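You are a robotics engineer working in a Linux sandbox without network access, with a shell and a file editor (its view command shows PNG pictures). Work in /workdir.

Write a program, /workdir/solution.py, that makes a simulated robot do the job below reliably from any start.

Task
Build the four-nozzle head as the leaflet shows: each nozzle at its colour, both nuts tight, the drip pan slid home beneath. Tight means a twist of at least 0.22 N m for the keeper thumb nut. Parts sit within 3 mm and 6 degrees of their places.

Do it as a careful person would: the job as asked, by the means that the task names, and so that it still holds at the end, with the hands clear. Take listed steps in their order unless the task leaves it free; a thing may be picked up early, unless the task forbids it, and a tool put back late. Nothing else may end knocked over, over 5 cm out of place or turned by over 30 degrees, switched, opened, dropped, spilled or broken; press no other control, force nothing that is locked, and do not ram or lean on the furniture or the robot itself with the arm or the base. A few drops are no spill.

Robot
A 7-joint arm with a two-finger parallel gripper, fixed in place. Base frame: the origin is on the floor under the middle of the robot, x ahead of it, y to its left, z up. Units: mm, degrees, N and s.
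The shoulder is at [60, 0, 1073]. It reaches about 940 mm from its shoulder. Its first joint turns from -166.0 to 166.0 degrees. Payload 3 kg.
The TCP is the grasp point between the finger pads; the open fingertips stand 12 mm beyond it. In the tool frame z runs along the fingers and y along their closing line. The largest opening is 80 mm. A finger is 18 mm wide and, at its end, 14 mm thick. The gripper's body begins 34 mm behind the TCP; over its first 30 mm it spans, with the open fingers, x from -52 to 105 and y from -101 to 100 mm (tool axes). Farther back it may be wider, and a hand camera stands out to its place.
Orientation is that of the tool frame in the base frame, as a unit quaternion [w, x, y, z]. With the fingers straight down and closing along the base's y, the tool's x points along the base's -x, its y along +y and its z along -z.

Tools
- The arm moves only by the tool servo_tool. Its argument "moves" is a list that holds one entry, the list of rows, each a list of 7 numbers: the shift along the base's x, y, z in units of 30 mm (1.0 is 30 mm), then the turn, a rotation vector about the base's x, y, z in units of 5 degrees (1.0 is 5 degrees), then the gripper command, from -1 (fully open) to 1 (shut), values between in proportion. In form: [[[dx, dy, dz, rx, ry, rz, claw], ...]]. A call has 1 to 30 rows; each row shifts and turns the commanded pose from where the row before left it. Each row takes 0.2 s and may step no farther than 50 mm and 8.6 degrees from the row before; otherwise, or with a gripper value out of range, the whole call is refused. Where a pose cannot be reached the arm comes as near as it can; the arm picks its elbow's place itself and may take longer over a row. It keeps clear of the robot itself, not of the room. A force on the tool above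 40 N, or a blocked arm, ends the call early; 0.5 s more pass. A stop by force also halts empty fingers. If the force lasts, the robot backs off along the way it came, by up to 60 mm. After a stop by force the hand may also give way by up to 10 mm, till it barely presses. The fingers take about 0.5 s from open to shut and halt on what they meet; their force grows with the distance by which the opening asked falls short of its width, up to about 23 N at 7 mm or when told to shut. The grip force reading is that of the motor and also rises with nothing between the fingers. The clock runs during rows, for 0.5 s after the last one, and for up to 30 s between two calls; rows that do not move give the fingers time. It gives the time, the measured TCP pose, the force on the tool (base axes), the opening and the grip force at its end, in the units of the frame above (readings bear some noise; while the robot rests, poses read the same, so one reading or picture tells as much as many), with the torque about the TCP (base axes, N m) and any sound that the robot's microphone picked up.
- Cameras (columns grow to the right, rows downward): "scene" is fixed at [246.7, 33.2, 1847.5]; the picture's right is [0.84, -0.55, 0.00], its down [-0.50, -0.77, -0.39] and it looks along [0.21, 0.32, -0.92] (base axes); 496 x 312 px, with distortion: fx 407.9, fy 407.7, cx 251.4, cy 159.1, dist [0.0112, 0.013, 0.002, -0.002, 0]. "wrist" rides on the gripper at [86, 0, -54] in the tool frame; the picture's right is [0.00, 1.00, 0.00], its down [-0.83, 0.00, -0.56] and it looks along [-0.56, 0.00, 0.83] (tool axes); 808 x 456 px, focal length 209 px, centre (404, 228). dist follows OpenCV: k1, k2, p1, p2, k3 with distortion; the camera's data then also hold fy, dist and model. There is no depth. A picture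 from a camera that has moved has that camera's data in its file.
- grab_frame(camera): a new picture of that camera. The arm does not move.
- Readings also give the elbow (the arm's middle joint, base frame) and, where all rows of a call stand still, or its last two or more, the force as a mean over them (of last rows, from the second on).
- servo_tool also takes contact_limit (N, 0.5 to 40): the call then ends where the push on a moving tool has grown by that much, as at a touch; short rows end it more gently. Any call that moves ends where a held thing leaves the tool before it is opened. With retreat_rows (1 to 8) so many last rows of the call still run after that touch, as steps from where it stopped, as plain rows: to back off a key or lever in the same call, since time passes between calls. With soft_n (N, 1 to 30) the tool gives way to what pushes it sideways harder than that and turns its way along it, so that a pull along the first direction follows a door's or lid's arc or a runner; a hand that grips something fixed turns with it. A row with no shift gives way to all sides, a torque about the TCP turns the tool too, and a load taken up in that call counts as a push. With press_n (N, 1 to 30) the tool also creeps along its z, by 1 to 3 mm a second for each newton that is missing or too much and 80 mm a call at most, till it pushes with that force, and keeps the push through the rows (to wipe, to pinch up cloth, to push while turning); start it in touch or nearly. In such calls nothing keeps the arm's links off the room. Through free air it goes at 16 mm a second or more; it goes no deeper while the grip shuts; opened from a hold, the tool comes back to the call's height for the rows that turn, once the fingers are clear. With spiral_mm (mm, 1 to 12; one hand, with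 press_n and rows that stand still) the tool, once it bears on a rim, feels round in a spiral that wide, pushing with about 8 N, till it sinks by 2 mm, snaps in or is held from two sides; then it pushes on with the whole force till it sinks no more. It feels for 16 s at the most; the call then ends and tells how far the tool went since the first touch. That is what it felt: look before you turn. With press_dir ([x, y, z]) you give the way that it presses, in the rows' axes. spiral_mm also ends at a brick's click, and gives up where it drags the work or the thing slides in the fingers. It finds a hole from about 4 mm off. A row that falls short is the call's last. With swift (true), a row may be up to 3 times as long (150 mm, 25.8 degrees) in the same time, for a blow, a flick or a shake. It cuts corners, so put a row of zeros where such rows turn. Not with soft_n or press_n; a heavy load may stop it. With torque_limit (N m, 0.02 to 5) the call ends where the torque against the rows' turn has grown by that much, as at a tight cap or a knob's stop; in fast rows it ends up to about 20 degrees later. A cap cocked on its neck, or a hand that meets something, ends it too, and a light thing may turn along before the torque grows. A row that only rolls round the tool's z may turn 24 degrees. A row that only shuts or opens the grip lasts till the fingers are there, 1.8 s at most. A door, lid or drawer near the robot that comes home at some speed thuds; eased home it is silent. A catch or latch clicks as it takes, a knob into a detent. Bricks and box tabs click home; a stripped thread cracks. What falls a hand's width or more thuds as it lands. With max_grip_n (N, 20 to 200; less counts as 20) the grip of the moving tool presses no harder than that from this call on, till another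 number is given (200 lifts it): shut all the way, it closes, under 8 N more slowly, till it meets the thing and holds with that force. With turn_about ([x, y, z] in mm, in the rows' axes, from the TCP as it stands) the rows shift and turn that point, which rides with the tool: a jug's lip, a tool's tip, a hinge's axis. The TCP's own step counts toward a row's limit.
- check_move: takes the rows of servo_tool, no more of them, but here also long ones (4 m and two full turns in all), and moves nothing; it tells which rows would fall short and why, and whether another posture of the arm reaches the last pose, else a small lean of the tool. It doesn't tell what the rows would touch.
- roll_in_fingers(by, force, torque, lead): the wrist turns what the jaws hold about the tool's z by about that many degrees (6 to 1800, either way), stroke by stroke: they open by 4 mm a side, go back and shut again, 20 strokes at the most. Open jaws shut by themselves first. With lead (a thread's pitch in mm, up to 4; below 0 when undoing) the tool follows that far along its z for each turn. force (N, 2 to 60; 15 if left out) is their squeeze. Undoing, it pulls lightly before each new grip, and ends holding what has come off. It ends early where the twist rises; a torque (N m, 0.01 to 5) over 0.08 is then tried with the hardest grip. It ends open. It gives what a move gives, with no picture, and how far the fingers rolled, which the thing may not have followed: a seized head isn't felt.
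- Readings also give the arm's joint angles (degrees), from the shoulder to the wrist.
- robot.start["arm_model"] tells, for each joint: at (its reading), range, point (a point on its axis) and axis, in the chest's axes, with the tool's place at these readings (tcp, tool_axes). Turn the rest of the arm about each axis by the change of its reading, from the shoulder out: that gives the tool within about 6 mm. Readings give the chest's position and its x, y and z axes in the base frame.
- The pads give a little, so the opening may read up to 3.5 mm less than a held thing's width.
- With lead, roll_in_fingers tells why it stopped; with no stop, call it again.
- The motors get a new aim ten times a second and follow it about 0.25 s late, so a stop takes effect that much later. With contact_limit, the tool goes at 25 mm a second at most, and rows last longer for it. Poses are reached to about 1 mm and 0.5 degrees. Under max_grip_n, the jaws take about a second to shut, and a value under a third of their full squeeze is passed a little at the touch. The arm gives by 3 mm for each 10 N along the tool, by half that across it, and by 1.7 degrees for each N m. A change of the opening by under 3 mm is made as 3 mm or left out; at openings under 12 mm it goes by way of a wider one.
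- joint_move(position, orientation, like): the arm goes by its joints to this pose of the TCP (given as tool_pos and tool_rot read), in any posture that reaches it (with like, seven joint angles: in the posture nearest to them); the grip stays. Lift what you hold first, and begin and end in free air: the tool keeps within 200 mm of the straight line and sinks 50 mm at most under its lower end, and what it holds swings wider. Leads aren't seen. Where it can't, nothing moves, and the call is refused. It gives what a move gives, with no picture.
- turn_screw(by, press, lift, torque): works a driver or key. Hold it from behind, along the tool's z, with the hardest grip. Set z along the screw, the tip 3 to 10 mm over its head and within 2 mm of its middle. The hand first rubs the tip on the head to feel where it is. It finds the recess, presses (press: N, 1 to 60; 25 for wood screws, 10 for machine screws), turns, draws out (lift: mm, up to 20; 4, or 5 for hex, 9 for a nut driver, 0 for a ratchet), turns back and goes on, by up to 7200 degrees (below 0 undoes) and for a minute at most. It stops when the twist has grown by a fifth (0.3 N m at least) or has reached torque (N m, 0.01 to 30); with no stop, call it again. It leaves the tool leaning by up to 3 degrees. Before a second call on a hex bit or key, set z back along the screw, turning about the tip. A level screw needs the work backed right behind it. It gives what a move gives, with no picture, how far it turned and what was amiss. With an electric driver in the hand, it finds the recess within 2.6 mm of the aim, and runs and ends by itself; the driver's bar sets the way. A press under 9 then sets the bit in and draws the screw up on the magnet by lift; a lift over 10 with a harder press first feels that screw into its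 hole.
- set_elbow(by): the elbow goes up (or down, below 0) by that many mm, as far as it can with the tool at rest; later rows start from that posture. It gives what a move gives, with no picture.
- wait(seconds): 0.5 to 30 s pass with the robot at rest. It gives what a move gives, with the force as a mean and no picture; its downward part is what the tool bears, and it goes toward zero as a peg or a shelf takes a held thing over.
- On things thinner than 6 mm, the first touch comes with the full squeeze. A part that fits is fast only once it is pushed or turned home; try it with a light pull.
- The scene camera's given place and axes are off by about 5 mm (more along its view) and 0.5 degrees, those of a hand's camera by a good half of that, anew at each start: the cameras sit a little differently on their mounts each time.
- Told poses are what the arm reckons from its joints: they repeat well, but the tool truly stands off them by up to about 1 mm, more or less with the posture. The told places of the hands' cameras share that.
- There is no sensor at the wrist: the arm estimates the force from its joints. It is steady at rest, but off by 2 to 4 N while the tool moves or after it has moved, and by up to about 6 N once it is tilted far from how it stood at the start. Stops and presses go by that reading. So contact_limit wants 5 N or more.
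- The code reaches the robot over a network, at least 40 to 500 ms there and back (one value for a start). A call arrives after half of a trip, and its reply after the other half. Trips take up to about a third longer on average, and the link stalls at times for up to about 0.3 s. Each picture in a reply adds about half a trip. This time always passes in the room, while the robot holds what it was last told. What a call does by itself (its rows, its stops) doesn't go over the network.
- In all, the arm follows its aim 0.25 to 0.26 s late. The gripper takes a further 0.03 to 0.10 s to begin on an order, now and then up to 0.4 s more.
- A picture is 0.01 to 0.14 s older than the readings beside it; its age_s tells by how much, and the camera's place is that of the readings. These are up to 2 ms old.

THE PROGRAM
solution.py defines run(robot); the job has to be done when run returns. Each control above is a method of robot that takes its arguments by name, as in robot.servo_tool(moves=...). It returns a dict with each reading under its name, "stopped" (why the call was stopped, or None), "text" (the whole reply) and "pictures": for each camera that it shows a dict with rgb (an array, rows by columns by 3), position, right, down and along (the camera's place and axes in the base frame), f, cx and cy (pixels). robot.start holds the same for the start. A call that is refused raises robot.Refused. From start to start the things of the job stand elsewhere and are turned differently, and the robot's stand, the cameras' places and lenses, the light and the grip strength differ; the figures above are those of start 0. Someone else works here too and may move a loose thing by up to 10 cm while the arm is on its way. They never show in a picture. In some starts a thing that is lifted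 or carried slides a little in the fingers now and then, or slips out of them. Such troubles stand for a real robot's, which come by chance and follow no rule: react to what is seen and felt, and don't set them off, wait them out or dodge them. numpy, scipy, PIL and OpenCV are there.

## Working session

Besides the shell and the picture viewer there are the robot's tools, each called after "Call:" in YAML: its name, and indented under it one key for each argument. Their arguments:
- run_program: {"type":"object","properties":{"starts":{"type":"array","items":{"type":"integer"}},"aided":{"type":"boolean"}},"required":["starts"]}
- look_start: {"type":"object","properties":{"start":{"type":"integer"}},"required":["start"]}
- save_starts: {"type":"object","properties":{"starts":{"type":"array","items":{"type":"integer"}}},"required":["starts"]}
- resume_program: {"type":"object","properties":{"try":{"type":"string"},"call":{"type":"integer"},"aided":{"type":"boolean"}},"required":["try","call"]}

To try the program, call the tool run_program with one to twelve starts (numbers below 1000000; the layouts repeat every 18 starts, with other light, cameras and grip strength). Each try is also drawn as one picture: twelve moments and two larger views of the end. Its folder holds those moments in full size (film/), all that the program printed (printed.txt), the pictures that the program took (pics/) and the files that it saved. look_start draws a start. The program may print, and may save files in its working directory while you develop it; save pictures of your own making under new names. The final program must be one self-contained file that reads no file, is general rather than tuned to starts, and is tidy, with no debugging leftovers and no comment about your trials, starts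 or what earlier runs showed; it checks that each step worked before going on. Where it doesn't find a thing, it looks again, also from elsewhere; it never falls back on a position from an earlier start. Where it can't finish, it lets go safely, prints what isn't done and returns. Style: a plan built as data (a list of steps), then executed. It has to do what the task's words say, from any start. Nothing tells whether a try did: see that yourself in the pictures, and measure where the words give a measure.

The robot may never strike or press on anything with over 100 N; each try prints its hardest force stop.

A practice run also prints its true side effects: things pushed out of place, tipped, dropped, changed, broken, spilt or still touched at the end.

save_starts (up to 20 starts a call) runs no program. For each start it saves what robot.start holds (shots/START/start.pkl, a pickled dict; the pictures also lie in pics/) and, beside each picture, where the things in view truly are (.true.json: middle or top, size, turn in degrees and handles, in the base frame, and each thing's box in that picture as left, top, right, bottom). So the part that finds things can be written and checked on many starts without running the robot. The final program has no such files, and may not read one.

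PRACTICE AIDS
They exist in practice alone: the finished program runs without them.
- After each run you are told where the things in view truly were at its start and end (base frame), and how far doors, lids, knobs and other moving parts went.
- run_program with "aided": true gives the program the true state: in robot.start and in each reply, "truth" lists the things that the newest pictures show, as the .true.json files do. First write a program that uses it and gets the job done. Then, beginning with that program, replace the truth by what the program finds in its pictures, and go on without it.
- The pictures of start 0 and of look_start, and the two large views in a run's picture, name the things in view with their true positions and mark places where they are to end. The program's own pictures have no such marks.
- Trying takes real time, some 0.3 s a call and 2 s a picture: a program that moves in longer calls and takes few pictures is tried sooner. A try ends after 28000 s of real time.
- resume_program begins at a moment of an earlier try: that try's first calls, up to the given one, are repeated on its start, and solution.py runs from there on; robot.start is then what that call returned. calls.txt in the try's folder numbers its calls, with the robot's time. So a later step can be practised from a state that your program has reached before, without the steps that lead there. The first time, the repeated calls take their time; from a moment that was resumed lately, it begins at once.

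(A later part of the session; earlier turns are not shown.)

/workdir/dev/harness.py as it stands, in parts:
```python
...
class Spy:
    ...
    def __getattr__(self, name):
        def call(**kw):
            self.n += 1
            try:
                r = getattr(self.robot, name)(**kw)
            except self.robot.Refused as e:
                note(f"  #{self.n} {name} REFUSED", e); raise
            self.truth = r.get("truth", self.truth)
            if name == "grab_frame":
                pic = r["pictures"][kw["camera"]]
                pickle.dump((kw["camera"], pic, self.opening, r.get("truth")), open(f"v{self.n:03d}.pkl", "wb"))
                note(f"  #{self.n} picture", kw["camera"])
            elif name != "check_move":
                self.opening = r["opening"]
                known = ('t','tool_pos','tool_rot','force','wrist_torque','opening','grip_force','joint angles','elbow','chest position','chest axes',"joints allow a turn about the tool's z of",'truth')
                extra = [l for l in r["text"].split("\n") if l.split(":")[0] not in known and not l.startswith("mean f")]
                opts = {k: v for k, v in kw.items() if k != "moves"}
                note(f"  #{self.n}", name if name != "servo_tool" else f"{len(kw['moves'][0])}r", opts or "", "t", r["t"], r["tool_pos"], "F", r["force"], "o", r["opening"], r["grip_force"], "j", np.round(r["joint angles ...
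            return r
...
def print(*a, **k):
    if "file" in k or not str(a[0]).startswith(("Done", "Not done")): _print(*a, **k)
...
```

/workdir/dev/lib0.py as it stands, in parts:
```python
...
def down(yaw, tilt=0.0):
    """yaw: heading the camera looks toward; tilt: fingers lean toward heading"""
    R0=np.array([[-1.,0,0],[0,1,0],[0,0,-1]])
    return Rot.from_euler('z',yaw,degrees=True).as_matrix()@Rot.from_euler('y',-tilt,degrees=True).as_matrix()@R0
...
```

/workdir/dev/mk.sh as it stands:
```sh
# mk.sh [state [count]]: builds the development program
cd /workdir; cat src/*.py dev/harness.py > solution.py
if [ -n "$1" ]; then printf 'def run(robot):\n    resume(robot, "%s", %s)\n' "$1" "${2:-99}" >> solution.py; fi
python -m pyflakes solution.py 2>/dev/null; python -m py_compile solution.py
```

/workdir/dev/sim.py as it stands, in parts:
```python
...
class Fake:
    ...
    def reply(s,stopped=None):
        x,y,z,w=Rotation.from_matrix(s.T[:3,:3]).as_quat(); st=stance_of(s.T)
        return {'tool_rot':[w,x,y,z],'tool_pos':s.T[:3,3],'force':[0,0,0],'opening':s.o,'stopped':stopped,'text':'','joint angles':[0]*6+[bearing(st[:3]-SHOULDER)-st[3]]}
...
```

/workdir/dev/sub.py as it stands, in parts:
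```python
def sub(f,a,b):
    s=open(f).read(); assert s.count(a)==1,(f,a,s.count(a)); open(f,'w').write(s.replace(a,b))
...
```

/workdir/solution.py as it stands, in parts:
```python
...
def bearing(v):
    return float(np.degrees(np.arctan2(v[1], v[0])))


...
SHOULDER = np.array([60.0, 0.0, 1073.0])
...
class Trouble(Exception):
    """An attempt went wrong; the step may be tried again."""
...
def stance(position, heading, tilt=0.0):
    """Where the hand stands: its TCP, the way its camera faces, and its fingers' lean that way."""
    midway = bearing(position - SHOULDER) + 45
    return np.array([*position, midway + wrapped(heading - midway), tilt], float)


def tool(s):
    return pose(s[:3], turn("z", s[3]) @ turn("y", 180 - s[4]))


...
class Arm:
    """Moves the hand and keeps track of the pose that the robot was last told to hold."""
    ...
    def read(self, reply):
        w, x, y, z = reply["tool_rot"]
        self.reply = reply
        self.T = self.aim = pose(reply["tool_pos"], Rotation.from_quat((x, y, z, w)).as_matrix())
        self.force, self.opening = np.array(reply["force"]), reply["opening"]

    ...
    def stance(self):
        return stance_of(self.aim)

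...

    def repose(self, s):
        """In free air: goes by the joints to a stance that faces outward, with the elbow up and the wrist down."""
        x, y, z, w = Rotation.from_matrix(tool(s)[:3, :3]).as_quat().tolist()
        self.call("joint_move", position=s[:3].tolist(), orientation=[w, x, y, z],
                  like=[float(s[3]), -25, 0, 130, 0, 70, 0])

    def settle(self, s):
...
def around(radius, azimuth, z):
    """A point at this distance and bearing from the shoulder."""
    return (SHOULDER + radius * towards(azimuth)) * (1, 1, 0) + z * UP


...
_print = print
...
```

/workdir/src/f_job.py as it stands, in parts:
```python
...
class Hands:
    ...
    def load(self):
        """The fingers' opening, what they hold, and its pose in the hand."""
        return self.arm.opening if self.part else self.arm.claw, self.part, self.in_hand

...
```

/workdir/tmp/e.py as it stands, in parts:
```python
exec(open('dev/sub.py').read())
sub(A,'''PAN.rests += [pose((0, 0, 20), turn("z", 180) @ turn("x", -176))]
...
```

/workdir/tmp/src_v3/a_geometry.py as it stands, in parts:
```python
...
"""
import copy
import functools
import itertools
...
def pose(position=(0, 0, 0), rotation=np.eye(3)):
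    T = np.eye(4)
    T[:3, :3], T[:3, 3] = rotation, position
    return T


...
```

Call:
resume_program:
  try: "050_start4008"
  call: 49

```text
start 4008: the program crashed; ended at 117 s after 9 calls; force stops 0; side effects: nh pan is still touched; picture: runs/056_start4008/film.png
truly, at the start (base frame, mm): drip pan middle [554.0, 25.0, 751.0], turned 131.0 degrees; guide bush middle [682.0, 217.0, 752.0], turned 122.0 degrees; yellow trial nozzle middle [221.0, 609.0, 812.0], turned -58.0 degrees; guide bush middle [406.0, 193.0, 752.0], turned -107.0 degrees; red trial nozzle middle [168.0, 694.0, 812.0], turned -58.0 degrees; guide bush middle [604.0, 303.0, 752.0], turned -132.0 degrees; green trial nozzle middle [247.0, 567.0, 812.0], turned -58.0 degrees; guide bush middle [533.0, 233.0, 752.0], turned 80.0 degrees; blue trial nozzle middle [194.0, 652.0, 812.0], turned -58.0 degrees; keeper bar middle [105.0, 457.0, 745.0], turned 115.0 degrees; orange spacer middle [447.0, 512.0, 748.0], turned 43.0 degrees; orange spacer middle [261.0, 269.0, 748.0], turned -27.0 degrees; keeper thumb nut middle [569.0, 159.0, 752.0], turned -139.0 degrees; keeper thumb nut middle [722.0, 30.0, 752.0], turned 7.0 degrees
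truly, at the end (base frame, mm): drip pan middle [566.0, -16.0, 1143.0], turned -36.0 degrees; guide bush middle [682.0, 217.0, 752.0], turned 122.0 degrees; yellow trial nozzle middle [221.0, 609.0, 812.0], turned -58.0 degrees; guide bush middle [406.0, 193.0, 752.0], turned -107.0 degrees; red trial nozzle middle [168.0, 694.0, 812.0], turned -58.0 degrees; guide bush middle [604.0, 303.0, 752.0], turned -132.0 degrees; green trial nozzle middle [247.0, 567.0, 812.0], turned -58.0 degrees; guide bush middle [533.0, 233.0, 752.0], turned 80.0 degrees; blue trial nozzle middle [194.0, 652.0, 812.0], turned -58.0 degrees; keeper bar middle [105.0, 457.0, 745.0], turned 115.0 degrees; orange spacer middle [447.0, 512.0, 748.0], turned 43.0 degrees; orange spacer middle [261.0, 269.0, 748.0], turned -27.0 degrees; keeper thumb nut middle [569.0, 159.0, 752.0], turned -139.0 degrees; keeper thumb nut middle [722.0, 30.0, 752.0], turned 7.0 degrees
Traceback (most recent call last):
  File "solution.py", line 672, in call
    self.read(getattr(self.robot, control)(**arguments))
              ~~~~~~~~~~~~~~~~~~~~~~~~~~~~^^^^^^^^^^^^^
  File "solution.py", line 1959, in call
    r = getattr(self.robot, name)(**kw)
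Refused: it found no way there; nothing moved

The above exception was the direct cause of the following exception:

Traceback (most recent call last):
  File "solution.py", line 2020, in run
    resume_flip(robot, "051_start4008/state020", (572, -18, -30, 802), True)
    ~~~~~~~~~~~^^^^^^^^^^^^^^^^^^^^^^^^^^^^^^^^^^^^^^^^^^^^^^^^^^^^^^^^^^^^^
  File "solution.py", line 2016, in resume_flip
    H.let_go()
    ~~~~~~~~^^
  File "solution.py", line 1678, in let_go
    return self.set_down(goal, heading)
           ~~~~~~~~~~~~~^^^^^^^^^^^^^^^
  File "solution.py", line 1576, in set_down
    self.travel(moved(release_for(self.in_hand, goal, heading), HOVER * UP))
    ~~~~~~~~~~~^^^^^^^^^^^^^^^^^^^^^^^^^^^^^^^^^^^^^^^^^^^^^^^^^^^^^^^^^^^^^
  File "solution.py", line 1392, in travel
    self.untwist()
    ~~~~~~~~~~~~^^
  File "solution.py", line 1408, in untwist
    arm.repose(high)
    ~~~~~~~~~~^^^^^^
  File "solution.py", line 722, in repose
    self.call("joint_move", position=s[:3].tolist(), orientation=[w, x, y, z],
    ~~~~~~~~~^^^^^^^^^^^^^^^^^^^^^^^^^^^^^^^^^^^^^^^^^^^^^^^^^^^^^^^^^^^^^^^^^
  File "solution.py", line 674, in call
    raise Trouble(f"the robot refused a move: {refusal}") from refusal
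<run_path>.Trouble: the robot refused a move: it found no way there; nothing moved
```

```bash
cd /workdir && d=$(ls -d runs/*_start4008 | tail -1); echo $d; cut -c1-170 $d/log.txt | head -70
```

```text
runs/056_start4008
STEP slide the drip pan home
  #1 1r  t 106.50 [558.6, -39.4, 809.3] F [-0.7, -2.0, -0.2] o 11.50 30.10 j [  28  109 -146  -31   62]
  #2 3r  t 108.00 [558.2, -40.1, 833.1] F [0.5, -1.5, -2.1] o 11.50 29.50 j [  27  110 -146  -33   63]
  #3 1r  t 109.40 [558.3, -40.2, 833.4] F [0.3, -1.7, -1.9] o 11.50 29.80 j [  27  110 -146  -33   63]
  #4 3r  t 111.00 [558.6, -40.3, 893.9] F [1.6, -3.1, 0.2] o 11.50 29.80 j [  43  119 -142  -27   52]
  #5 3r  t 112.40 [557.9, -40.0, 954.1] F [-0.7, -2.7, -0.3] o 11.50 30.20 j [  56  125 -136  -25   44]
  #6 3r  t 113.80 [558.9, -40.9, 1013.9] F [1.5, -2.8, 0.0] o 11.50 29.80 j [  68  127 -134  -26   42]
  #7 3r  t 115.30 [558.4, -39.6, 1074.4] F [1.4, -1.8, 0.1] o 11.50 29.60 j [  82  128 -131  -27   40]
  #8 3r  t 116.70 [558.8, -40.0, 1133.6] F [0.8, -2.3, 0.0] o 11.50 30.20 j [  93  128 -128  -28   38]
  #9 joint_move REFUSED it found no way there; nothing moved
```

```bash
cd /workdir && tail -4 runs/056_start4008/calls.txt; bash dev/mk.sh && cat >> solution.py <<'E'
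def run(robot):
    arm = Arm(robot); arm.claw = 0.0
    az = bearing(arm.T[:3, 3] - SHOULDER)
    _print(robot.start["joint angles"], robot.start["elbow"], arm.stance)
    def attempt(T, like):
        x, y, z, w = Rotation.from_matrix(T[:3, :3]).as_quat().tolist()
        try:
            r = robot.joint_move(position=T[:3, 3].tolist(), orientation=[w, x, y, z], like=like)
            _print("ok", r["t"], r["joint angles"], r["tool_pos"], r["opening"]); return True
        except robot.Refused as e:
            _print("refused", e)
    like = [az, -25, 0, 130, 0, 70, 0]
    for name, T, l in [("420/1150", tool(stance(around(420, az, 1150), az)), like),
                    ("420/1050", tool(stance(around(420, az, 1050), az)), like),
                    ("500/1100", tool(stance(around(500, az, 1100), az)), like),
                    ("500/1100 t40", tool(stance(around(500, az, 1100), az, 40)), like),
                    ("560/1100 t60", tool(stance(around(560, az, 1100), az, 60)), like),
                    ("same", arm.T, [az, -25, 0, 130, 0, 30, -60]),
                    ("420/1250", tool(stance(around(420, az, 1250), az)), like)]:
        _print(name)
        if attempt(T, l): break
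E
```

```text
54 112.4 s servo_tool
55 113.8 s servo_tool
56 115.3 s servo_tool
57 116.7 s servo_tool
```

Call:
resume_program:
  try: "056_start4008"
  call: 57

```text
start 4008: the program ran to its end; ended at 119 s after 7 calls; force stops 0; side effects: nh pan is still touched; picture: runs/057_start4008/film.png
truly, at the start (base frame, mm): drip pan middle [554.0, 25.0, 751.0], turned 131.0 degrees; guide bush middle [682.0, 217.0, 752.0], turned 122.0 degrees; yellow trial nozzle middle [221.0, 609.0, 812.0], turned -58.0 degrees; guide bush middle [406.0, 193.0, 752.0], turned -107.0 degrees; red trial nozzle middle [168.0, 694.0, 812.0], turned -58.0 degrees; guide bush middle [604.0, 303.0, 752.0], turned -132.0 degrees; green trial nozzle middle [247.0, 567.0, 812.0], turned -58.0 degrees; guide bush middle [533.0, 233.0, 752.0], turned 80.0 degrees; blue trial nozzle middle [194.0, 652.0, 812.0], turned -58.0 degrees; keeper bar middle [105.0, 457.0, 745.0], turned 115.0 degrees; orange spacer middle [447.0, 512.0, 748.0], turned 43.0 degrees; orange spacer middle [261.0, 269.0, 748.0], turned -27.0 degrees; keeper thumb nut middle [569.0, 159.0, 752.0], turned -139.0 degrees; keeper thumb nut middle [722.0, 30.0, 752.0], turned 7.0 degrees
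truly, at the end (base frame, mm): drip pan middle [566.0, -16.0, 1143.0], turned -36.0 degrees; guide bush middle [682.0, 217.0, 752.0], turned 122.0 degrees; yellow trial nozzle middle [221.0, 609.0, 812.0], turned -58.0 degrees; guide bush middle [406.0, 193.0, 752.0], turned -107.0 degrees; red trial nozzle middle [168.0, 694.0, 812.0], turned -58.0 degrees; guide bush middle [604.0, 303.0, 752.0], turned -132.0 degrees; green trial nozzle middle [247.0, 567.0, 812.0], turned -58.0 degrees; guide bush middle [533.0, 233.0, 752.0], turned 80.0 degrees; blue trial nozzle middle [194.0, 652.0, 812.0], turned -58.0 degrees; keeper bar middle [105.0, 457.0, 745.0], turned 115.0 degrees; orange spacer middle [447.0, 512.0, 748.0], turned 43.0 degrees; orange spacer middle [261.0, 269.0, 748.0], turned -27.0 degrees; keeper thumb nut middle [569.0, 159.0, 752.0], turned -139.0 degrees; keeper thumb nut middle [722.0, 30.0, 752.0], turned 7.0 degrees
[-112.7, 29.6, 93.3, 127.5, -128.2, -27.9, 37.6] [77.0, -172.0, 1350.3] [ 558.7   -40.   1133.6    53.94   60.27]
420/1150
refused it found no way there; nothing moved
420/1050
refused it found no way there; nothing moved
500/1100
refused it found no way there; nothing moved
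500/1100 t40
refused it found no way there; nothing moved
560/1100 t60
refused it found no way there; nothing moved
same
refused it found no way there; nothing moved
420/1250
refused it found no way there; nothing moved
```

```bash
cd /workdir && cat > dev/fk.py <<'E'
import pickle,glob,numpy as np
from scipy.spatial.transform import Rotation as R
from scipy.optimize import least_squares
np.set_printoptions(suppress=True,precision=1,linewidth=160)
M=pickle.load(open(sorted(glob.glob('/workdir/shots/*/start.pkl'))[0],'rb'))['arm_model']
def fk(q):
    T=np.eye(4)
    for a,p,ax,qi in zip(M['at'],M['point'],M['axis'],q):
        r=R.from_rotvec(np.array(ax)*(qi-a),degrees=True).as_matrix(); S=np.eye(4); S[:3,:3]=r; S[:3,3]=np.array(p)-r@p; T=T@S
    E=np.eye(4); E[:3,:3]=np.array(M['tool_axes']).T; E[:3,3]=M['tcp']; T=T@E; T[2,3]+=1073; return T
def ik(T,like):
    f=lambda q: np.r_[(fk(q)[:3,3]-T[:3,3]),200*R.from_matrix(fk(q)[:3,:3]@T[:3,:3].T).as_rotvec(),0.01*(q-like)]
    return least_squares(f,like).x
def dev(a,b):
    P=np.array([fk(q)[:3,3] for q in np.linspace(a,b,41)]); d=P[-1]-P[0]
    t=np.clip((P-P[0])@d/max(d@d,1e-6),0,1)
    return np.linalg.norm(P-P[0]-t[:,None]*d,axis=1).max().round(), (min(P[0,2],P[-1,2])-P[:,2].min()).round()
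if __name__=='__main__':
    a=np.array([-112.7, 29.6, 93.3, 127.5, -128.2, -27.9, 37.6]); print(fk(a))
    def target(r,z,az=-4.6,tilt=0):
        T=np.eye(4); T[:3,:3]=(R.from_euler('z',az,degrees=True)*R.from_euler('y',180-tilt,degrees=True)).as_matrix(); T[:3,3]=[60+r*np.cos(np.radians(az)),r*np.sin(np.radians(az)),z]; return T
    like=np.array([-4.6,-25,0,130,0,70,0.])
    for r,z,t in [(420,1150,0),(420,1050,0),(500,1100,0),(500,1100,40),(560,1100,60),(420,1250,0)]:
        b=ik(target(r,z,tilt=t),like); print(r,z,t,b,dev(a,b))
E
python dev/fk.py; cat runs/055_start4008/log.txt | grep joint_move | cut -c200-500; grep -h joint_move runs/*/log.txt | sed 's/.*like/like/' | cut -c1-200 | head -20
```

```text
[[   0.    -0.7    0.7  558.6]
 [  -0.7    0.5    0.5  -40.2]
 [  -0.7   -0.6   -0.5 1133.3]
 [   0.     0.     0.     1. ]]
420 1150 0 [ -4.6 -25.   -0.  132.6  -0.   72.4  -0. ] (np.float64(155.0), np.float64(100.0))
420 1050 0 [ -4.6 -20.7  -0.  143.8  -0.   56.9  -0. ] (np.float64(155.0), np.float64(56.0))
500 1100 0 [ -4.6  -9.4  -0.  124.9  -0.   64.4  -0. ] (np.float64(155.0), np.float64(71.0))
500 1100 40 [ -4.6 -21.9  -0.  153.8   0.    8.1  -0. ] (np.float64(115.0), np.float64(89.0))
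560 1100 60 [ -4.6  -5.8  -0.  151.1  -0.  -25.2   0. ] (np.float64(106.0), np.float64(65.0))
420 1250 0 [ -4.6 -24.5  -0.  117.5  -0.   87.   -0. ] (np.float64(169.0), np.float64(64.0))
133332870791, -25, 0, 130, 0, 70, 0]} t 132.30 [478.5, -33.8, 1149.6] F [-0.6, -1.8, 1.5] o 41.60 0.10 j [  0 133   0  72   0]
like': [-45, -30, 0, 135, 0, 70, 0]} t 305.70 [356.3, -296.1, 1151.4] F [0.6, 0.2, -0.6] o 32.30 0.00 j [  3 132   1  73  -1]
like': [43.98861162475379, -25, 0, 130, 0, 70, 0]} t 899.20 [361.3, 292.9, 1149.5] F [0.8, -0.2, 0.6] o 80.00 0.00 j [  1 133   0  72   0]
like': [46.51565580527546, -25, 0, 130, 0, 70, 0]} t 386.10 [348.6, 304.9, 1149.8] F [-1.8, -1.5, 0.6] o 28.70 0.10 j [  1 133   1  72   0]
like': [59.9820478780727, -25, 0, 130, 0, 70, 0]} t 599.40 [268.9, 363.4, 1149.9] F [-1.8, -1.0, 4.4] o 29.40 0.10 j [  2 132   1  73  -1]
like': [-8.611434453641381, -25, 0, 130, 0, 70, 0]} t 374.60 [474.1, -62.3, 1149.5] F [0.0, 0.7, 1.7] o 79.90 0.00 j [  2 133   1  72  -1]
like': [90.5624405017707, -25, 0, 130, 0, 70, 0]} t 1374.70 [56.2, 420.2, 1150.1] F [-2.8, -0.6, -0.4] o 80.00 0.10 j [  2 133   1  72  -1]
like': [10.326209547385707, -25, 0, 130, 0, 70, 0]} t 194.00 [472.1, 76.2, 1149.8] F [-0.5, 1.3, 1.5] o 44.00 0.10 j [  0 132   0  73   0]
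like': [22.866207296621287, -25, 0, 130, 0, 70, 0]} t 131.10 [446.6, 162.5, 1150.3] F [0.0, 1.1, 0.6] o 44.40 0.20 j [  0 133   0  72   0]
like': [46.35220759803674, -25, 0, 130, 0, 70, 0]} t 205.30 [349.3, 304.7, 1149.6] F [0.1, 0.5, -0.4] o 28.60 0.00 j [  1 132   0  72   0]
like': [-41.57746198330038, -25, 0, 130, 0, 70, 0]} t 203.70 [374.6, -278.5, 1149.4] F [-1.8, 0.1, 0.7] o 28.80 0.00 j [ -1 133  -1  72   0]
like': [-87.01578382668387, -25, 0, 130, 0, 70, 0]} t 111.70 [82.1, -417.6, 1149.9] F [-0.6, -0.2, -0.1] o 21.60 0.00 j [ -2 133  -1  72   1]
like': [-26.80170059575947, -25, 0, 130, 0, 70, 0]} t 550.80 [434.6, -190.1, 1149.7] F [0.7, -0.6, 1.4] o 29.00 0.10 j [  1 133   1  72  -1]
like': [-55.58622778000399, -25, 0, 130, 0, 70, 0]} t 746.20 [297.5, -346.5, 1149.6] F [-0.2, 0.3, 1.4] o 31.80 0.00 j [  2 133   1  72  -1]
like': [33.729766031509456, -25, 0, 130, 0, 70, 0]} t 294.10 [409.3, 234.3, 1149.4] F [-0.3, -1.3, -0.1] o 0.00 25.30 j [  1 133   0  72   0]
like': [57.90756182472064, -25, 0, 130, 0, 70, 0]} t 554.90 [281.9, 355.3, 1149.6] F [0.3, -0.3, -0.6] o 29.20 0.10 j [  2 133   1  72  -1]
like': [73.3622904856567, -25, 0, 130, 0, 70, 0]} t 517.80 [181.4, 401.9, 1150.0] F [0.2, 0.6, 0.3] o 80.00 0.00 j [  2 132   1  73   0]
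like': [38.53633410533853, -25, 0, 130, 0, 70, 0]} t 223.30 [388.9, 261.2, 1149.2] F [0.0, 0.5, 0.7] o 0.00 14.70 j [  2 133   1  72  -1]
like': [82.34072380777758, -25, 0, 130, 0, 70, 0]} t 1771.00 [115.1, 415.8, 1150.2] F [-0.7, 1.9, -1.3] o 80.00 0.10 j [  2 133   1  72   0]
like': [18.02146067723469, -25, 0, 130, 0, 70, 0]} t 123.40 [460.3, 130.0, 1150.2] F [-2.2, -0.8, -1.4] o 0.00 28.30 j [  0 132   0  73   0]
like': [-48.84632040546316, -25, 0, 130, 0, 70, 0]} t 245.50 [336.2, -315.7, 1149.9] F [1.3, 0.0, -2.5] o 28.30 0.10 j [  0 133   0  72   0]
```

```bash
cd /workdir && sed -n 1,50p src/a_geometry.py && python - <<'E'
exec(open('dev/sub.py').read())
sub(C, '''    def repose(self, s):
        """In free air: goes by the joints to a stance that faces outward, with the elbow up and the wrist down."""
        x, y, z, w = Rotation.from_matrix(tool(s)[:3, :3]).as_quat().tolist()
        self.call("joint_move", position=s[:3].tolist(), orientation=[w, x, y, z],
                  like=[float(s[3]), -25, 0, 130, 0, 70, 0])
''', '''    def pose_at(self, joints):
        """The tool's pose at these joint angles."""
        model, T = self.robot.start["arm_model"], pose(self.reply["chest position"])
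        for reading, at, point, axis in zip(joints, model["at"], model["point"], model["axis"]):
            spin = Rotation.from_rotvec(np.multiply(axis, reading - at), degrees=True).as_matrix()
            T = T @ pose(point - spin @ point, spin)
        return T @ pose(model["tcp"], np.transpose(model["tool_axes"]))

    def repose(self, s):
        """In free air: goes by the joints, in stages at its height, to a stance that faces outward, elbow up."""
        postures = np.linspace(self.reply["joint angles"], (s[3], -25, 0, 132, 0, 72, 0), 5)[1:]
        for posture, T in zip(postures, [*map(self.pose_at, postures[:-1]), tool(s)]):
            x, y, z, w = Rotation.from_matrix(T[:3, :3]).as_quat().tolist()
            with contextlib.suppress(Trouble):
                self.call("joint_move", position=[*T[:2, 3].tolist(), float(s[2])], orientation=[w, x, y, z],
                          like=posture.tolist())
        if np.linalg.norm(self.T[:3, 3] - s[:3]) > 10:
            raise Trouble("the arm can't get back to its usual posture")
''')
sub(A, 'import copy\n', 'import contextlib\nimport copy\n')
E
cat >> dev/harness.py <<'E'
_spy_init = Spy.__init__
def _init(self, robot):
    _spy_init(self, robot)
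    if "arm_model" not in self.start:
        import glob
        self.start = dict(self.start, arm_model=pickle.load(open(sorted(glob.glob('/workdir/shots/*/start.pkl'))[0], 'rb'))["arm_model"])
Spy.__init__ = _init
E
sed -i 's/opts = {k: v for k, v in kw.items() if k != "moves"}/opts = {k: np.round(v, 1) if name == "joint_move" else v for k, v in kw.items() if k not in ("moves", "orientation")}/' dev/harness.py
bash dev/mk.sh && printf 'def run(robot):\n    resume_flip(robot, "051_start4008/state020", (572, -18, -30, 802), True)\n' >> solution.py
```

```text
"""Builds the four-nozzle head: pan, bushes, nozzles, spacers, keeper bar, thumb nuts.

The hand camera finds every part by matching a model of its edges to the pictures. Each move is
checked against a model of the bench before it is made, and each step is checked once it is done.
Units are mm, degrees and N. A pose is a 4 x 4 matrix in the base frame.
"""
import copy
import functools
import itertools
from collections import namedtuple

import cv2
import numpy as np
from scipy.spatial.transform import Rotation

# ---------------------------------------------------------------- geometry

TABLE = 740.0
UP = np.array([0.0, 0.0, 1.0])
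FAR = 30.0


def turn(axis, degrees):
    return Rotation.from_euler(axis, degrees, degrees=True).as_matrix()


def pose(position=(0, 0, 0), rotation=np.eye(3)):
    T = np.eye(4)
    T[:3, :3], T[:3, 3] = rotation, position
    return T


def flat(x, y, yaw=0.0, z=TABLE):
    return pose((x, y, z), turn("z", yaw))


def inverse(T):
    return pose(-T[:3, :3].T @ T[:3, 3], T[:3, :3].T)


def apply(T, points):
    return np.asarray(points, float) @ T[:3, :3].T + T[:3, 3]


def shifted(T, offset):
    return pose(T[:3, 3] + offset, T[:3, :3])


def nudged(T, step, pivot):
    """T moved by step: a shift, then a rotation vector in degrees about the pivot."""
```

Call:
resume_program:
  try: "050_start4008"
  call: 49

```text
start 4008: the program ran to its end; ended at 218 s after 60 calls; force stops 0; side effects: none; picture: runs/058_start4008/film.png
truly, at the start (base frame, mm): drip pan middle [554.0, 25.0, 751.0], turned 131.0 degrees; guide bush middle [682.0, 217.0, 752.0], turned 122.0 degrees; yellow trial nozzle middle [221.0, 609.0, 812.0], turned -58.0 degrees; guide bush middle [406.0, 193.0, 752.0], turned -107.0 degrees; red trial nozzle middle [168.0, 694.0, 812.0], turned -58.0 degrees; guide bush middle [604.0, 303.0, 752.0], turned -132.0 degrees; green trial nozzle middle [247.0, 567.0, 812.0], turned -58.0 degrees; guide bush middle [533.0, 233.0, 752.0], turned 80.0 degrees; blue trial nozzle middle [194.0, 652.0, 812.0], turned -58.0 degrees; keeper bar middle [105.0, 457.0, 745.0], turned 115.0 degrees; orange spacer middle [447.0, 512.0, 748.0], turned 43.0 degrees; orange spacer middle [261.0, 269.0, 748.0], turned -27.0 degrees; keeper thumb nut middle [569.0, 159.0, 752.0], turned -139.0 degrees; keeper thumb nut middle [722.0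, 30.0, 752.0], turned 7.0 degrees
truly, at the end (base frame, mm): drip pan middle [383.0, 384.0, 761.0], turned -45.0 degrees; guide bush middle [682.0, 217.0, 752.0], turned 122.0 degrees; yellow trial nozzle middle [221.0, 609.0, 812.0], turned -58.0 degrees; guide bush middle [406.0, 193.0, 752.0], turned -107.0 degrees; red trial nozzle middle [168.0, 694.0, 812.0], turned -58.0 degrees; guide bush middle [604.0, 303.0, 752.0], turned -132.0 degrees; green trial nozzle middle [247.0, 567.0, 812.0], turned -58.0 degrees; guide bush middle [533.0, 233.0, 752.0], turned 80.0 degrees; blue trial nozzle middle [194.0, 652.0, 812.0], turned -58.0 degrees; keeper bar middle [105.0, 457.0, 745.0], turned 115.0 degrees; orange spacer middle [447.0, 512.0, 748.0], turned 43.0 degrees; orange spacer middle [261.0, 269.0, 748.0], turned -27.0 degrees; keeper thumb nut middle [569.0, 159.0, 752.0], turned -139.0 degrees; keeper thumb nut middle [722.0, 30.0, 752.0], turned 7.0 degrees; nozzle caddy middle [207.0, 630.0, 780.0], turned -58.0 degrees; leaflet middle [633.0, 516.0, 873.0], turned -45.0 degrees
Trouble: something on the bench has been moved
Done: slide the drip pan home
```

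```bash
cd /workdir && d=$(ls -d runs/*_start4008 | tail -1); echo $d; cut -c1-250 $d/log.txt | head -70
```

```text
runs/058_start4008
STEP slide the drip pan home
  #1 1r  t 106.50 [558.6, -39.4, 809.3] F [-0.6, -2.2, -0.4] o 11.50 30.10 j [  28  109 -146  -31   62]
  #2 3r  t 108.00 [558.2, -40.1, 833.1] F [0.5, -1.5, -2.1] o 11.50 29.50 j [  27  110 -146  -33   63]
  #3 1r  t 109.40 [558.3, -40.2, 833.4] F [0.2, -1.8, -1.8] o 11.50 29.80 j [  27  110 -146  -33   63]
  #4 3r  t 110.80 [558.1, -40.0, 894.3] F [1.2, -2.7, 0.6] o 11.50 29.80 j [  43  119 -142  -27   52]
  #5 3r  t 112.30 [558.5, -40.1, 953.4] F [0.0, -2.4, -1.1] o 11.50 30.20 j [  56  125 -136  -25   43]
  #6 3r  t 113.80 [558.4, -40.3, 1013.6] F [1.1, -3.1, -0.4] o 11.50 29.80 j [  69  127 -133  -25   41]
  #7 3r  t 115.20 [558.8, -40.3, 1073.8] F [1.4, -2.0, -0.8] o 11.50 29.60 j [  82  128 -132  -27   40]
  #8 3r  t 116.70 [558.5, -39.9, 1134.1] F [0.9, -3.1, 0.3] o 11.50 30.20 j [  93  127 -129  -28   38]
  #9 joint_move REFUSED it found no way there; nothing moved
  #10 joint_move {'position': array([ 652.3, -121. , 1150. ]), 'like': array([-58.7,   2.3,  46.7, 129.6, -64.3,  22. ,  19.2])} t 120.90 [652.3, -120.9, 1149.7] F [0.7, -2.7, 0.9] o 11.50 29.60 j [ 26 127 -38  28  -4]
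  #11 joint_move {'position': array([ 581.8, -126.1, 1150. ]), 'like': array([-31.6, -11.3,  23.3, 130.8, -32.2,  47. ,   9.6])} t 122.50 [581.2, -126.0, 1150.3] F [-0.2, -1.7, 0.5] o 11.50 30.00 j [ 24 128 -28  51   5]
  #12 joint_move {'position': array([ 478.6,  -33.7, 1150. ]), 'like': array([ -4.6, -25. ,   0. , 132. ,   0. ,  72. ,   0. ])} t 124.30 [478.7, -33.5, 1150.0] F [1.3, -2.1, -0.4] o 11.50 30.20 j [  0 132   0  72   0]
  #13 16r  t 128.30 [586.8, -0.0, 835.5] F [-1.4, -1.2, -0.7] o 11.50 30.00 j [  1  81   0 103   0]
  #14 picture wrist
hold [-13.75  -0.16  21.05] [-16.31  -0.16  20.68] 7.06 0.16 0.29 127 slide 6.04
  #15 2r  t 130.40 [586.7, -0.1, 814.0] F [-0.5, -2.0, 0.3] o 11.50 30.20 j [  1  80   0 101   0]
  #16 3r {'contact_limit': 12} t 131.80 [586.9, -0.1, 812.6] F [-2.1, -0.5, 0.2] o 11.50 29.70 j [  1  80  -1 101   0] stopped in row 2: the force on the tool changed by as much as was asked; the commanded pose now lies on the row's line, as far alon
  #17 1r  t 132.80 [586.9, -0.1, 812.6] F [-2.0, -0.7, 0.0] o 11.50 30.00 j [  1  80  -1 101   0]
  #18 1r  t 134.10 [586.9, -0.1, 812.7] F [-0.2, -0.6, -0.1] o 21.60 0.00 j [  1  80   0 101   0]
  #19 3r  t 135.50 [586.9, -0.4, 854.0] F [-1.9, 1.0, -0.4] o 21.60 0.10 j [  1  81   0 104   0]
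  #20 16r  t 140.00 [583.3, 29.0, 930.1] F [0.6, -2.4, 0.1] o 79.90 0.00 j [ -5 130  12  44  67]
  #21 picture wrist
  #22 15r  t 144.40 [561.6, -8.2, 930.1] F [-0.3, -0.6, 0.1] o 79.90 0.10 j [ -2 130  -2  50 -14]
  #23 picture wrist
  #24 14r  t 148.70 [599.8, -29.0, 929.7] F [-0.7, -1.3, 1.6] o 79.90 0.00 j [  3 130 -13  40 -97]
  #25 picture wrist
found drip pan 0.96 0.84 [570.86   0.07 740.11] yaw -90.11 lean 0.00
found drip pan 0.75 0.58 [570.89  32.75 740.08] yaw 89.88 lean 0.00
found drip pan 0.75 0.75 [570.59   0.12 740.43] yaw 89.88 lean 1.08
found drip pan 0.66 0.52 [570.94  57.   740.07] yaw -90.14 lean 0.00
carry drip pan True 19.48 [528.42   0.15 757.24  -0.11   8.  ] 44.95
  #26 20r  t 158.40 [528.9, 0.4, 798.9] F [-0.4, -1.6, 0.1] o 41.90 0.00 j [  1 147   0   6   0]
  #27 picture wrist
gone drip pan [570.86   0.07 740.11] yaw -90.11 lean 0.00 0.87
TROUBLE something on the bench has been moved
  #28 1r  t 160.20 [529.0, 0.4, 798.8] F [-0.3, -1.6, 0.2] o 51.80 0.00 j [  1 147   0   6   0]
  #29 1r  t 161.30 [529.7, 1.2, 798.6] F [-0.7, -2.0, 0.7] o 51.80 0.00 j [  1 147   0   6   0]
  #30 3r  t 162.70 [529.5, 1.0, 824.0] F [-0.7, -1.8, 2.1] o 51.80 0.10 j [  2 148   0  10   0]
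  #31 16r  t 167.00 [546.0, 29.5, 930.0] F [-0.8, -1.0, 0.4] o 79.90 0.00 j [  3 138  12  41  68]
  #32 picture wrist
  #33 14r  t 171.30 [524.5, -7.5, 930.0] F [-0.3, -0.8, 1.9] o 79.90 0.10 j [  4 138  -3  48 -14]
  #34 picture wrist
  #35 15r  t 175.70 [561.0, -28.0, 929.8] F [-1.6, -1.2, 1.8] o 79.90 0.00 j [  5 138 -14  37 -96]
  #36 picture wrist
found drip pan 1.00 0.84 [631.83 -37.96 740.15] yaw -90.69 lean 0.00
found drip pan 0.77 0.54 [632.13 -10.8  740.11] yaw 89.31 lean 0.00
found drip pan 0.74 0.59 [631.57 -57.26 740.14] yaw 89.37 lean 0.00
found drip pan 0.62 0.48 [632.46  19.31 740.13] yaw -90.71 lean 0.00
carry drip pan True 19.41 [589.39 -37.45 757.28  -0.69   8.  ] 44.95
  #37 20r  t 185.60 [589.5, -37.2, 798.5] F [0.4, -1.4, 1.0] o 41.90 0.10 j [  0 135   3  12  -6]
  #38 picture wrist
refit drip pan [633.14 -37.67 739.83] yaw -90.67 lean 0.00 0.63 154 by [ 1.31  0.29 -0.32]
  #39 3r  t 187.60 [590.6, -37.7, 765.2] F [-0.9, -1.7, 2.0] o 27.90 0.00 j [  0 134   3   8  -6]
  #40 3r  t 189.10 [590.8, -37.7, 756.4] F [-0.8, -0.9, 0.2] o 27.90 0.10 j [  0 133   3   7  -6]
  #41 1r  t 190.10 [591.1, -36.4, 756.4] F [-0.1, -1.8, 0.5] o 27.90 0.10 j [  0 133   3   7  -6]
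  #42 picture wrist
refit drip pan [633.38 -37.8  739.69] yaw -90.62 lean 0.00 0.67 288 by [ 0.24 -0.13 -0.14]
  #43 1r  t 192.00 [591.0, -36.5, 756.4] F [-0.1, -1.9, 0.4] o 11.90 29.50 j [  0 133   3   7  -6]
gripped 11.90 [-39.33  -0.85  22.48] [-0.28 -0.03  0.02]
  #44 2r  t 193.20 [590.1, -36.4, 793.4] F [-0.5, -1.0, 0.6] o 11.90 30.50 j [  0 135   3  11  -6]
  #45 13r  t 196.80 [326.5, 327.0, 794.4] F [-0.1, -2.6, 0.4] o 11.90 30.00 j [  0 155  -5   1  10]
  #46 picture wrist
hold [-40.2    0.23  22.67] [-39.32   0.    22.48] 0.78 0.65 0.65 129 slide 1.02
near [ 0.08 -1.25  0.47] 0.86 73
  #47 4r  t 199.00 [324.9, 325.5, 784.9] F [0.6, -1.3, -0.2] o 11.90 29.40 j [ -2 156  -6  -3  11]
  #48 3r {'contact_limit': 12} t 200.60 [324.6, 325.8, 767.5] F [-1.6, -1.1, 1.6] o 11.90 30.00 j [ -3 155  -6  -6  11]
  #49 1r  t 201.60 [324.5, 326.0, 766.1] F [-1.1, -2.2, 0.5] o 11.90 29.90 j [ -4 155  -6  -6  11]
advance 0.50 0.31 -1.10
  #50 1r  t 202.70 [324.8, 325.9, 766.0] F [-1.8, -3.0, 6.1] o 11.90 29.90 j [ -4 155  -6  -6  11]
```

```bash
cd /workdir && cat src/b_vision.py | sed -n 1,330p
```

```text
# ---------------------------------------------------------------- pictures

MAT_TINT = np.array([0.26, 0.11])


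class View:
    """One picture with the place of its camera; mount corrects where the hand camera sits."""

    def __init__(self, picture, opening=None, mount=np.eye(4)):
        self.focal = np.array([picture["f"], picture.get("fy", picture["f"])])
        self.centre = np.array([picture["cx"], picture["cy"]], float)
        rgb = np.asarray(picture["rgb"])
        if picture.get("dist") is not None:
            lens = np.array([[self.focal[0], 0, self.centre[0]], [0, self.focal[1], self.centre[1]], [0, 0, 1]])
            rgb = cv2.undistort(rgb, lens, np.asarray(picture["dist"], float))
        self.image = cv2.GaussianBlur(rgb.astype(np.float32), (0, 0), 0.7)
        self.size = rgb.shape[:2]
        axes = np.array([picture["right"], picture["down"], picture["along"]], float).T
        self.told = pose(picture["position"], Rotation.from_matrix(axes).as_matrix())
        self.on_hand = opening is not None
        self.tool = self.told @ inverse(CAMERA)
        self.hand = [b.placed(self.tool) for b in PALM[:2] + fingers(opening)] if self.on_hand else []
        self.remount(mount)
        self.open = ~self.paint([b.skin() for b in self.hand], 4)
        self.colours = self.sort_colours()
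        self.mat = cv2.erode(np.uint8(self.colours["mat"] & self.open), np.ones((9, 9)))
        self.table = np.zeros(self.size, np.uint8)
        if self.mat.any():
            cv2.fillConvexPoly(self.table, cv2.convexHull(cv2.findNonZero(self.mat)), 1)

    def remount(self, mount):
        self.T = self.told @ mount if self.on_hand else self.told
        self.eye = self.T[:3, 3]

    def sort_colours(self):
        """Masks of the bench's colours, with the white balance and the brightness taken from the mat."""
        smooth = cv2.GaussianBlur(self.image, (0, 0), 0.6) + 6
        red, green, blue = np.moveaxis(np.log(smooth), -1, 0)
        a, b = green - red, green - blue
        greenish = self.open & (a > 0.2) & (a < 0.45) & (b > -0.03) & (b < 0.2)
        if greenish.sum() > 300:
            a, b = a - np.median(a[greenish]) + MAT_TINT[0], b - np.median(b[greenish]) + MAT_TINT[1]
        light = green - np.median(green[greenish if greenish.sum() > 300 else self.open])
        black = light < -0.85
        mat = (np.hypot(a - MAT_TINT[0] - 0.02, b - MAT_TINT[1] - 0.01) < 0.145) & ~black
        caps = {"red": (a < -0.45) & (b < 0.35) & (b > -0.45), "yellow": (a > -0.3) & (a < 0.08) & (b > 0.5),
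                "green": (a > 0.55) & (b > 0.27), "blue": (b < -0.4) & (a > 0.15)}
        return {**caps, "cap": np.any(list(caps.values()), 0), "mat": mat, "any": ~mat,
                "grey": (np.abs(a) < 0.25) & (np.abs(b) < 0.3) & ~mat & (light > -0.45),
                "black": black & (np.abs(a) < 0.45) & (b < 0.35) & (b > -0.55),
                "orange": (a < -0.3) & (b > 0.4) & (b > -0.6 * a)}

    def project(self, points):
        local = (np.asarray(points, float) - self.eye) @ self.T[:3, :3]
        return self.centre + self.focal * local[..., :2] / np.maximum(local[..., 2:], 1.0)

    def rays(self, pixels):
        xy = (np.asarray(pixels, float) - self.centre) / self.focal
        return np.concatenate([xy, np.ones_like(xy[..., :1])], -1) @ self.T[:3, :3].T

    def on_level(self, pixels, z):
        rays = self.rays(pixels)
        return self.eye + rays * (z - self.eye[2]) / np.minimum(rays[..., 2:], -1e-3)

    def shows(self, points, blocks=(), grow=-1.2):
        """Which points are in the picture and behind neither the hand nor the blocks, grown by so much."""
        u, v = np.moveaxis(self.project(points), -1, 0)
        seen = (u > 4) & (u < self.size[1] - 5) & (v > 4) & (v < self.size[0] - 5)
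        for block in self.hand:
            seen &= ~block.hides(points, self.eye, 0.7)
        for block in blocks:
            seen &= ~block.hides(points, self.eye, grow)
        return seen

    def paint(self, hulls, grow=0):
        """The mask that groups of points cover with their convex hulls."""
        mask = np.zeros(self.size, np.uint8)
        for points in hulls:
            ahead = (points - self.eye) @ self.T[:3, 2] > 5
            if ahead.sum() > 2:
                pixels = np.clip(self.project(points[ahead]), -8000, 8000)
                cv2.fillConvexPoly(mask, cv2.convexHull(np.round(pixels * 8).astype(np.int32)), 1, shift=3)
        if grow:
            mask = cv2.dilate(mask, cv2.getStructuringElement(cv2.MORPH_ELLIPSE, (2 * grow + 1,) * 2))
        return mask > 0

    def silhouette(self, things, grow=0, above=0.0):
        """The mask that things cover with what stands higher than a level."""
        hulls = [apply(thing.T, hull) for thing in things for hull in thing.shape.hulls]
        return self.paint([np.maximum(h, (-np.inf, -np.inf, above)) for h in hulls if h[:, 2].max() > above], grow)

    def sample(self, image, pixels):
        pixels = np.clip(pixels, -9999, 9999).astype(np.float32)
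        return cv2.remap(image, pixels[..., 0], pixels[..., 1], cv2.INTER_LINEAR)

    def share(self, colour, points):
        """The share of the points at which the picture shows this colour."""
        return float(self.sample(np.float32(self.colours[colour]), self.project(points)[None]).mean())

    def tint(self, point, beside):
        """The logarithms of green over red and green over blue at a point, less those of a grey beside it."""
        red, green, blue = np.log(self.sample(self.image, self.project([[point, beside]]))[0].T + 6)
        return -np.diff([green - red, green - blue])[:, 0]

    def relief(self, strips, blocks):
        """By what share the brightness changes along strips of points that lie side by side; -1 if hidden."""
        seen = self.shows(strips.reshape(-1, 3), blocks, 2).reshape(strips.shape[:2]).all(1)
        if seen.sum() < 8:
            return -1.0
        return np.ptp(np.median(np.log(self.sample(self.image, self.project(strips[seen])).sum(-1) + 18), 0))

    def edges_of(self, shape, T, blocks=()):
        """The points of a shape's edges that show, and the edges' normals in the picture."""
        points, tangents = shape.edges(apply(inverse(T), self.eye))
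        points, tangents = apply(T, points), tangents @ T[:3, :3].T
        seen = self.shows(points, blocks)
        points = points[seen]
        along = unit(self.project(points + 0.3 * tangents[seen]) - self.project(points))
        return points, along[:, ::-1] * (-1, 1)

    def match(self, points, normals, reach):
        """How far along its normal each point lies from a picture edge; NaN where there is none."""
        steps = np.arange(-reach - 0.75, reach + 0.76, 0.25)
        across = self.project(points)[:, None] + steps[:, None] * normals[:, None]
        along = (normals[:, ::-1] * (1, -1))[:, None]
        profile = sum(self.sample(self.image, across + k * along) for k in (-1, 0, 1)) / 3
        slope = cv2.GaussianBlur(np.linalg.norm(profile[:, 4:] - profile[:, :-4], axis=2), (7, 1), 1.5,
                                 borderType=cv2.BORDER_REPLICATE)
        before, here, after = slope[:, :-2], slope[:, 1:-1], slope[:, 2:]
        offsets = steps[3:-3] + 0.125 * (before - after) / np.minimum(before - 2 * here + after, -1e-6)
        peaks = (here >= before) & (here > after) & (here > 5)
        worth = np.where(peaks, np.sqrt(here) * np.exp(-0.5 * (steps[3:-3] / reach) ** 2), 0)
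        best = (np.arange(len(points)), worth.argmax(1))
        return np.where(peaks[best], offsets[best], np.nan)

    def contrasts(self, points, normals, shifts):
        """For each shift of the edge points, how many of them then lie on a step in the picture."""
        pixels = self.project(points + shifts[:, None])
        before, after = (self.sample(self.image, pixels + side * normals) for side in (-1.2, 1.2))
        return np.minimum(np.linalg.norm(after - before, axis=-1) / 25, 1).sum(1)

    def sensitivity(self, points, normals):
        """Pixels along the normals for each mm that the points move."""
        local = (points - self.eye) @ self.T[:3, :3]
        scaled = normals * self.focal / local[:, 2:]
        return np.c_[scaled, -(scaled * local[:, :2]).sum(1) / local[:, 2]] @ self.T[:3, :3].T


Fit = namedtuple("Fit", "T support count")
ON_TABLE = (30, 30, 0.5, 0, 0, 30)


def robust_step(rows, errors, spread, offset, scale):
    """Least squares that ignores stray matches, with a prior of this spread about the offset."""
    free = spread > 0
    prior = np.diag(1 / spread[free] ** 2)
    rows, step = rows[:, free], np.zeros(len(spread))
    for width in (3 * scale, 2 * scale, scale, scale, scale):
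        weights = 1 / (1 + ((errors - rows @ step[free]) / width) ** 2) ** 2 / (2.5 * scale) ** 2
        step[free] = np.linalg.solve(rows.T @ (rows * weights[:, None]) + prior,
                                     rows.T @ (errors * weights) - prior @ offset[free])
    return step


def fit(shape, T, views, spread=ON_TABLE, blocks=(), reaches=(5, 3, 2, 1.5), heading=0.0, mount=None):
    """Moves a pose till the shape's edges lie on those of the pictures.

    spread says how far it may go, along and about level axes with x towards the heading. Given a
    mount, the hand camera's seat is adjusted too, in place. support is the share of matching edges.
    """
    spread = np.r_[spread, [5, 5, 5, 0.6, 0.6, 0.6] if mount is not None else []].astype(float)
    offset, axes = np.zeros(len(spread)), turn("z", heading)
    for reach in (*reaches, None):
        pivot, rows, errors = apply(T, shape.middle), [], []
        for view in views:
            points, normals = view.edges_of(shape, T, blocks)
            if len(points):
                pull = view.sensitivity(points, normals)
                columns = [pull @ axes, np.radians(np.cross(points - pivot, pull)) @ axes]
                if mount is not None:
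                    columns += [-pull @ view.T[:3, :3],
                                -np.radians(np.cross(points - view.eye, pull)) @ view.T[:3, :3]]
                rows.append(np.hstack(columns))
                errors.append(view.match(points, normals, reach or 1.5))
        if not rows:
            return Fit(T, 0.0, 0)
        rows, errors = np.vstack(rows), np.concatenate(errors)
        found = np.isfinite(errors)
        if reach is None:
            return Fit(T, float(np.mean(np.abs(np.where(found, errors, 9)) < 0.7)), len(errors))
        step = robust_step(rows[found], errors[found], spread, offset, max(0.6, reach / 3))
        offset += step
        T = nudged(T, np.r_[axes @ step[:3], axes @ step[3:6]], pivot)
        if mount is not None:
            mount[:] = mount @ nudged(np.eye(4), step[6:], np.zeros(3))
            for view in views:
                view.remount(mount)


def slide(shape, T, views, blocks):
    """The pose near T, shifted on its level, whose edges lie best on those of the pictures, and its score."""
    shifts = grid_about((0, 0), 32).reshape(-1, 3) / 2
    edges = [(view, *view.edges_of(shape, T, blocks)) for view in views]
    scores = sum((view.contrasts(points, normals, shifts) for view, points, normals in edges if len(points)),
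                 np.zeros(len(shifts))) / (sum(len(points) for _, points, _ in edges) + 15)
    return scores.max(), shifted(T, shifts[scores.argmax()])


CELL = 4.0


def grid_about(middle, reach):
    ticks = np.arange(-(reach // CELL), reach // CELL + 1) * CELL
    return np.stack([*np.meshgrid(ticks + middle[0], ticks + middle[1]), np.zeros((len(ticks),) * 2)], -1)


def levelled(views, masks, usable, points):
    """Each picture's vote at these points: 1 in its mask, -1 outside it, 0 where it can't tell."""
    return np.array([view.sample(np.float32((mask * 2.0 - 1) * ok), view.project(points))
                     for view, mask, ok in zip(views, masks, usable)])


def search(plan, views, usable, grid, allowed, yaws, count):
    """The likeliest places of a thing, with scores up to 1, found by sliding its plan over the bench.

    The plan lists (height, colour, blocks): at that height they show that colour, with mat around.
    """
    scores = np.zeros((len(yaws), *grid.shape[:2]), np.float32)
    for height, colour, blocks in plan:
        points = grid + (TABLE + height) * UP
        votes = levelled(views, [v.colours[colour] for v in views], usable, points)
        body = np.where(allowed, votes.sum(0) / np.maximum(np.abs(votes).sum(0), 1), np.float32(-0.5))
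        votes = levelled(views, [v.colours["mat"] for v in views], usable, points)
        mat = np.where(votes.max(0) > 0, votes.max(0), votes.min(0))
        patch = grid_about((0, 0), 24 + max(np.linalg.norm(b.skin()[:, :2], axis=1).max() for b in blocks))
        for score, yaw in zip(scores, yaws):
            distance = np.min([b.distance(patch @ turn("z", yaw)) for b in blocks], 0)
            for image, kernel, weight in ((body, distance < -2, 0.65), (mat, abs(distance - 12) < 7, 0.35)):
                score += cv2.filter2D(image, -1, np.float32(kernel * weight / kernel.sum()),
                                      borderType=cv2.BORDER_CONSTANT)
    best, places = scores.max(0) / len(plan), []
    for _ in range(count):
        i, j = np.unravel_index(best.argmax(), best.shape)
        places.append((float(best[i, j]), flat(*grid[i, j, :2], yaws[scores[:, i, j].argmax()])))
        best[np.linalg.norm(grid - grid[i, j], axis=-1) < 28] = -1
    return places
```

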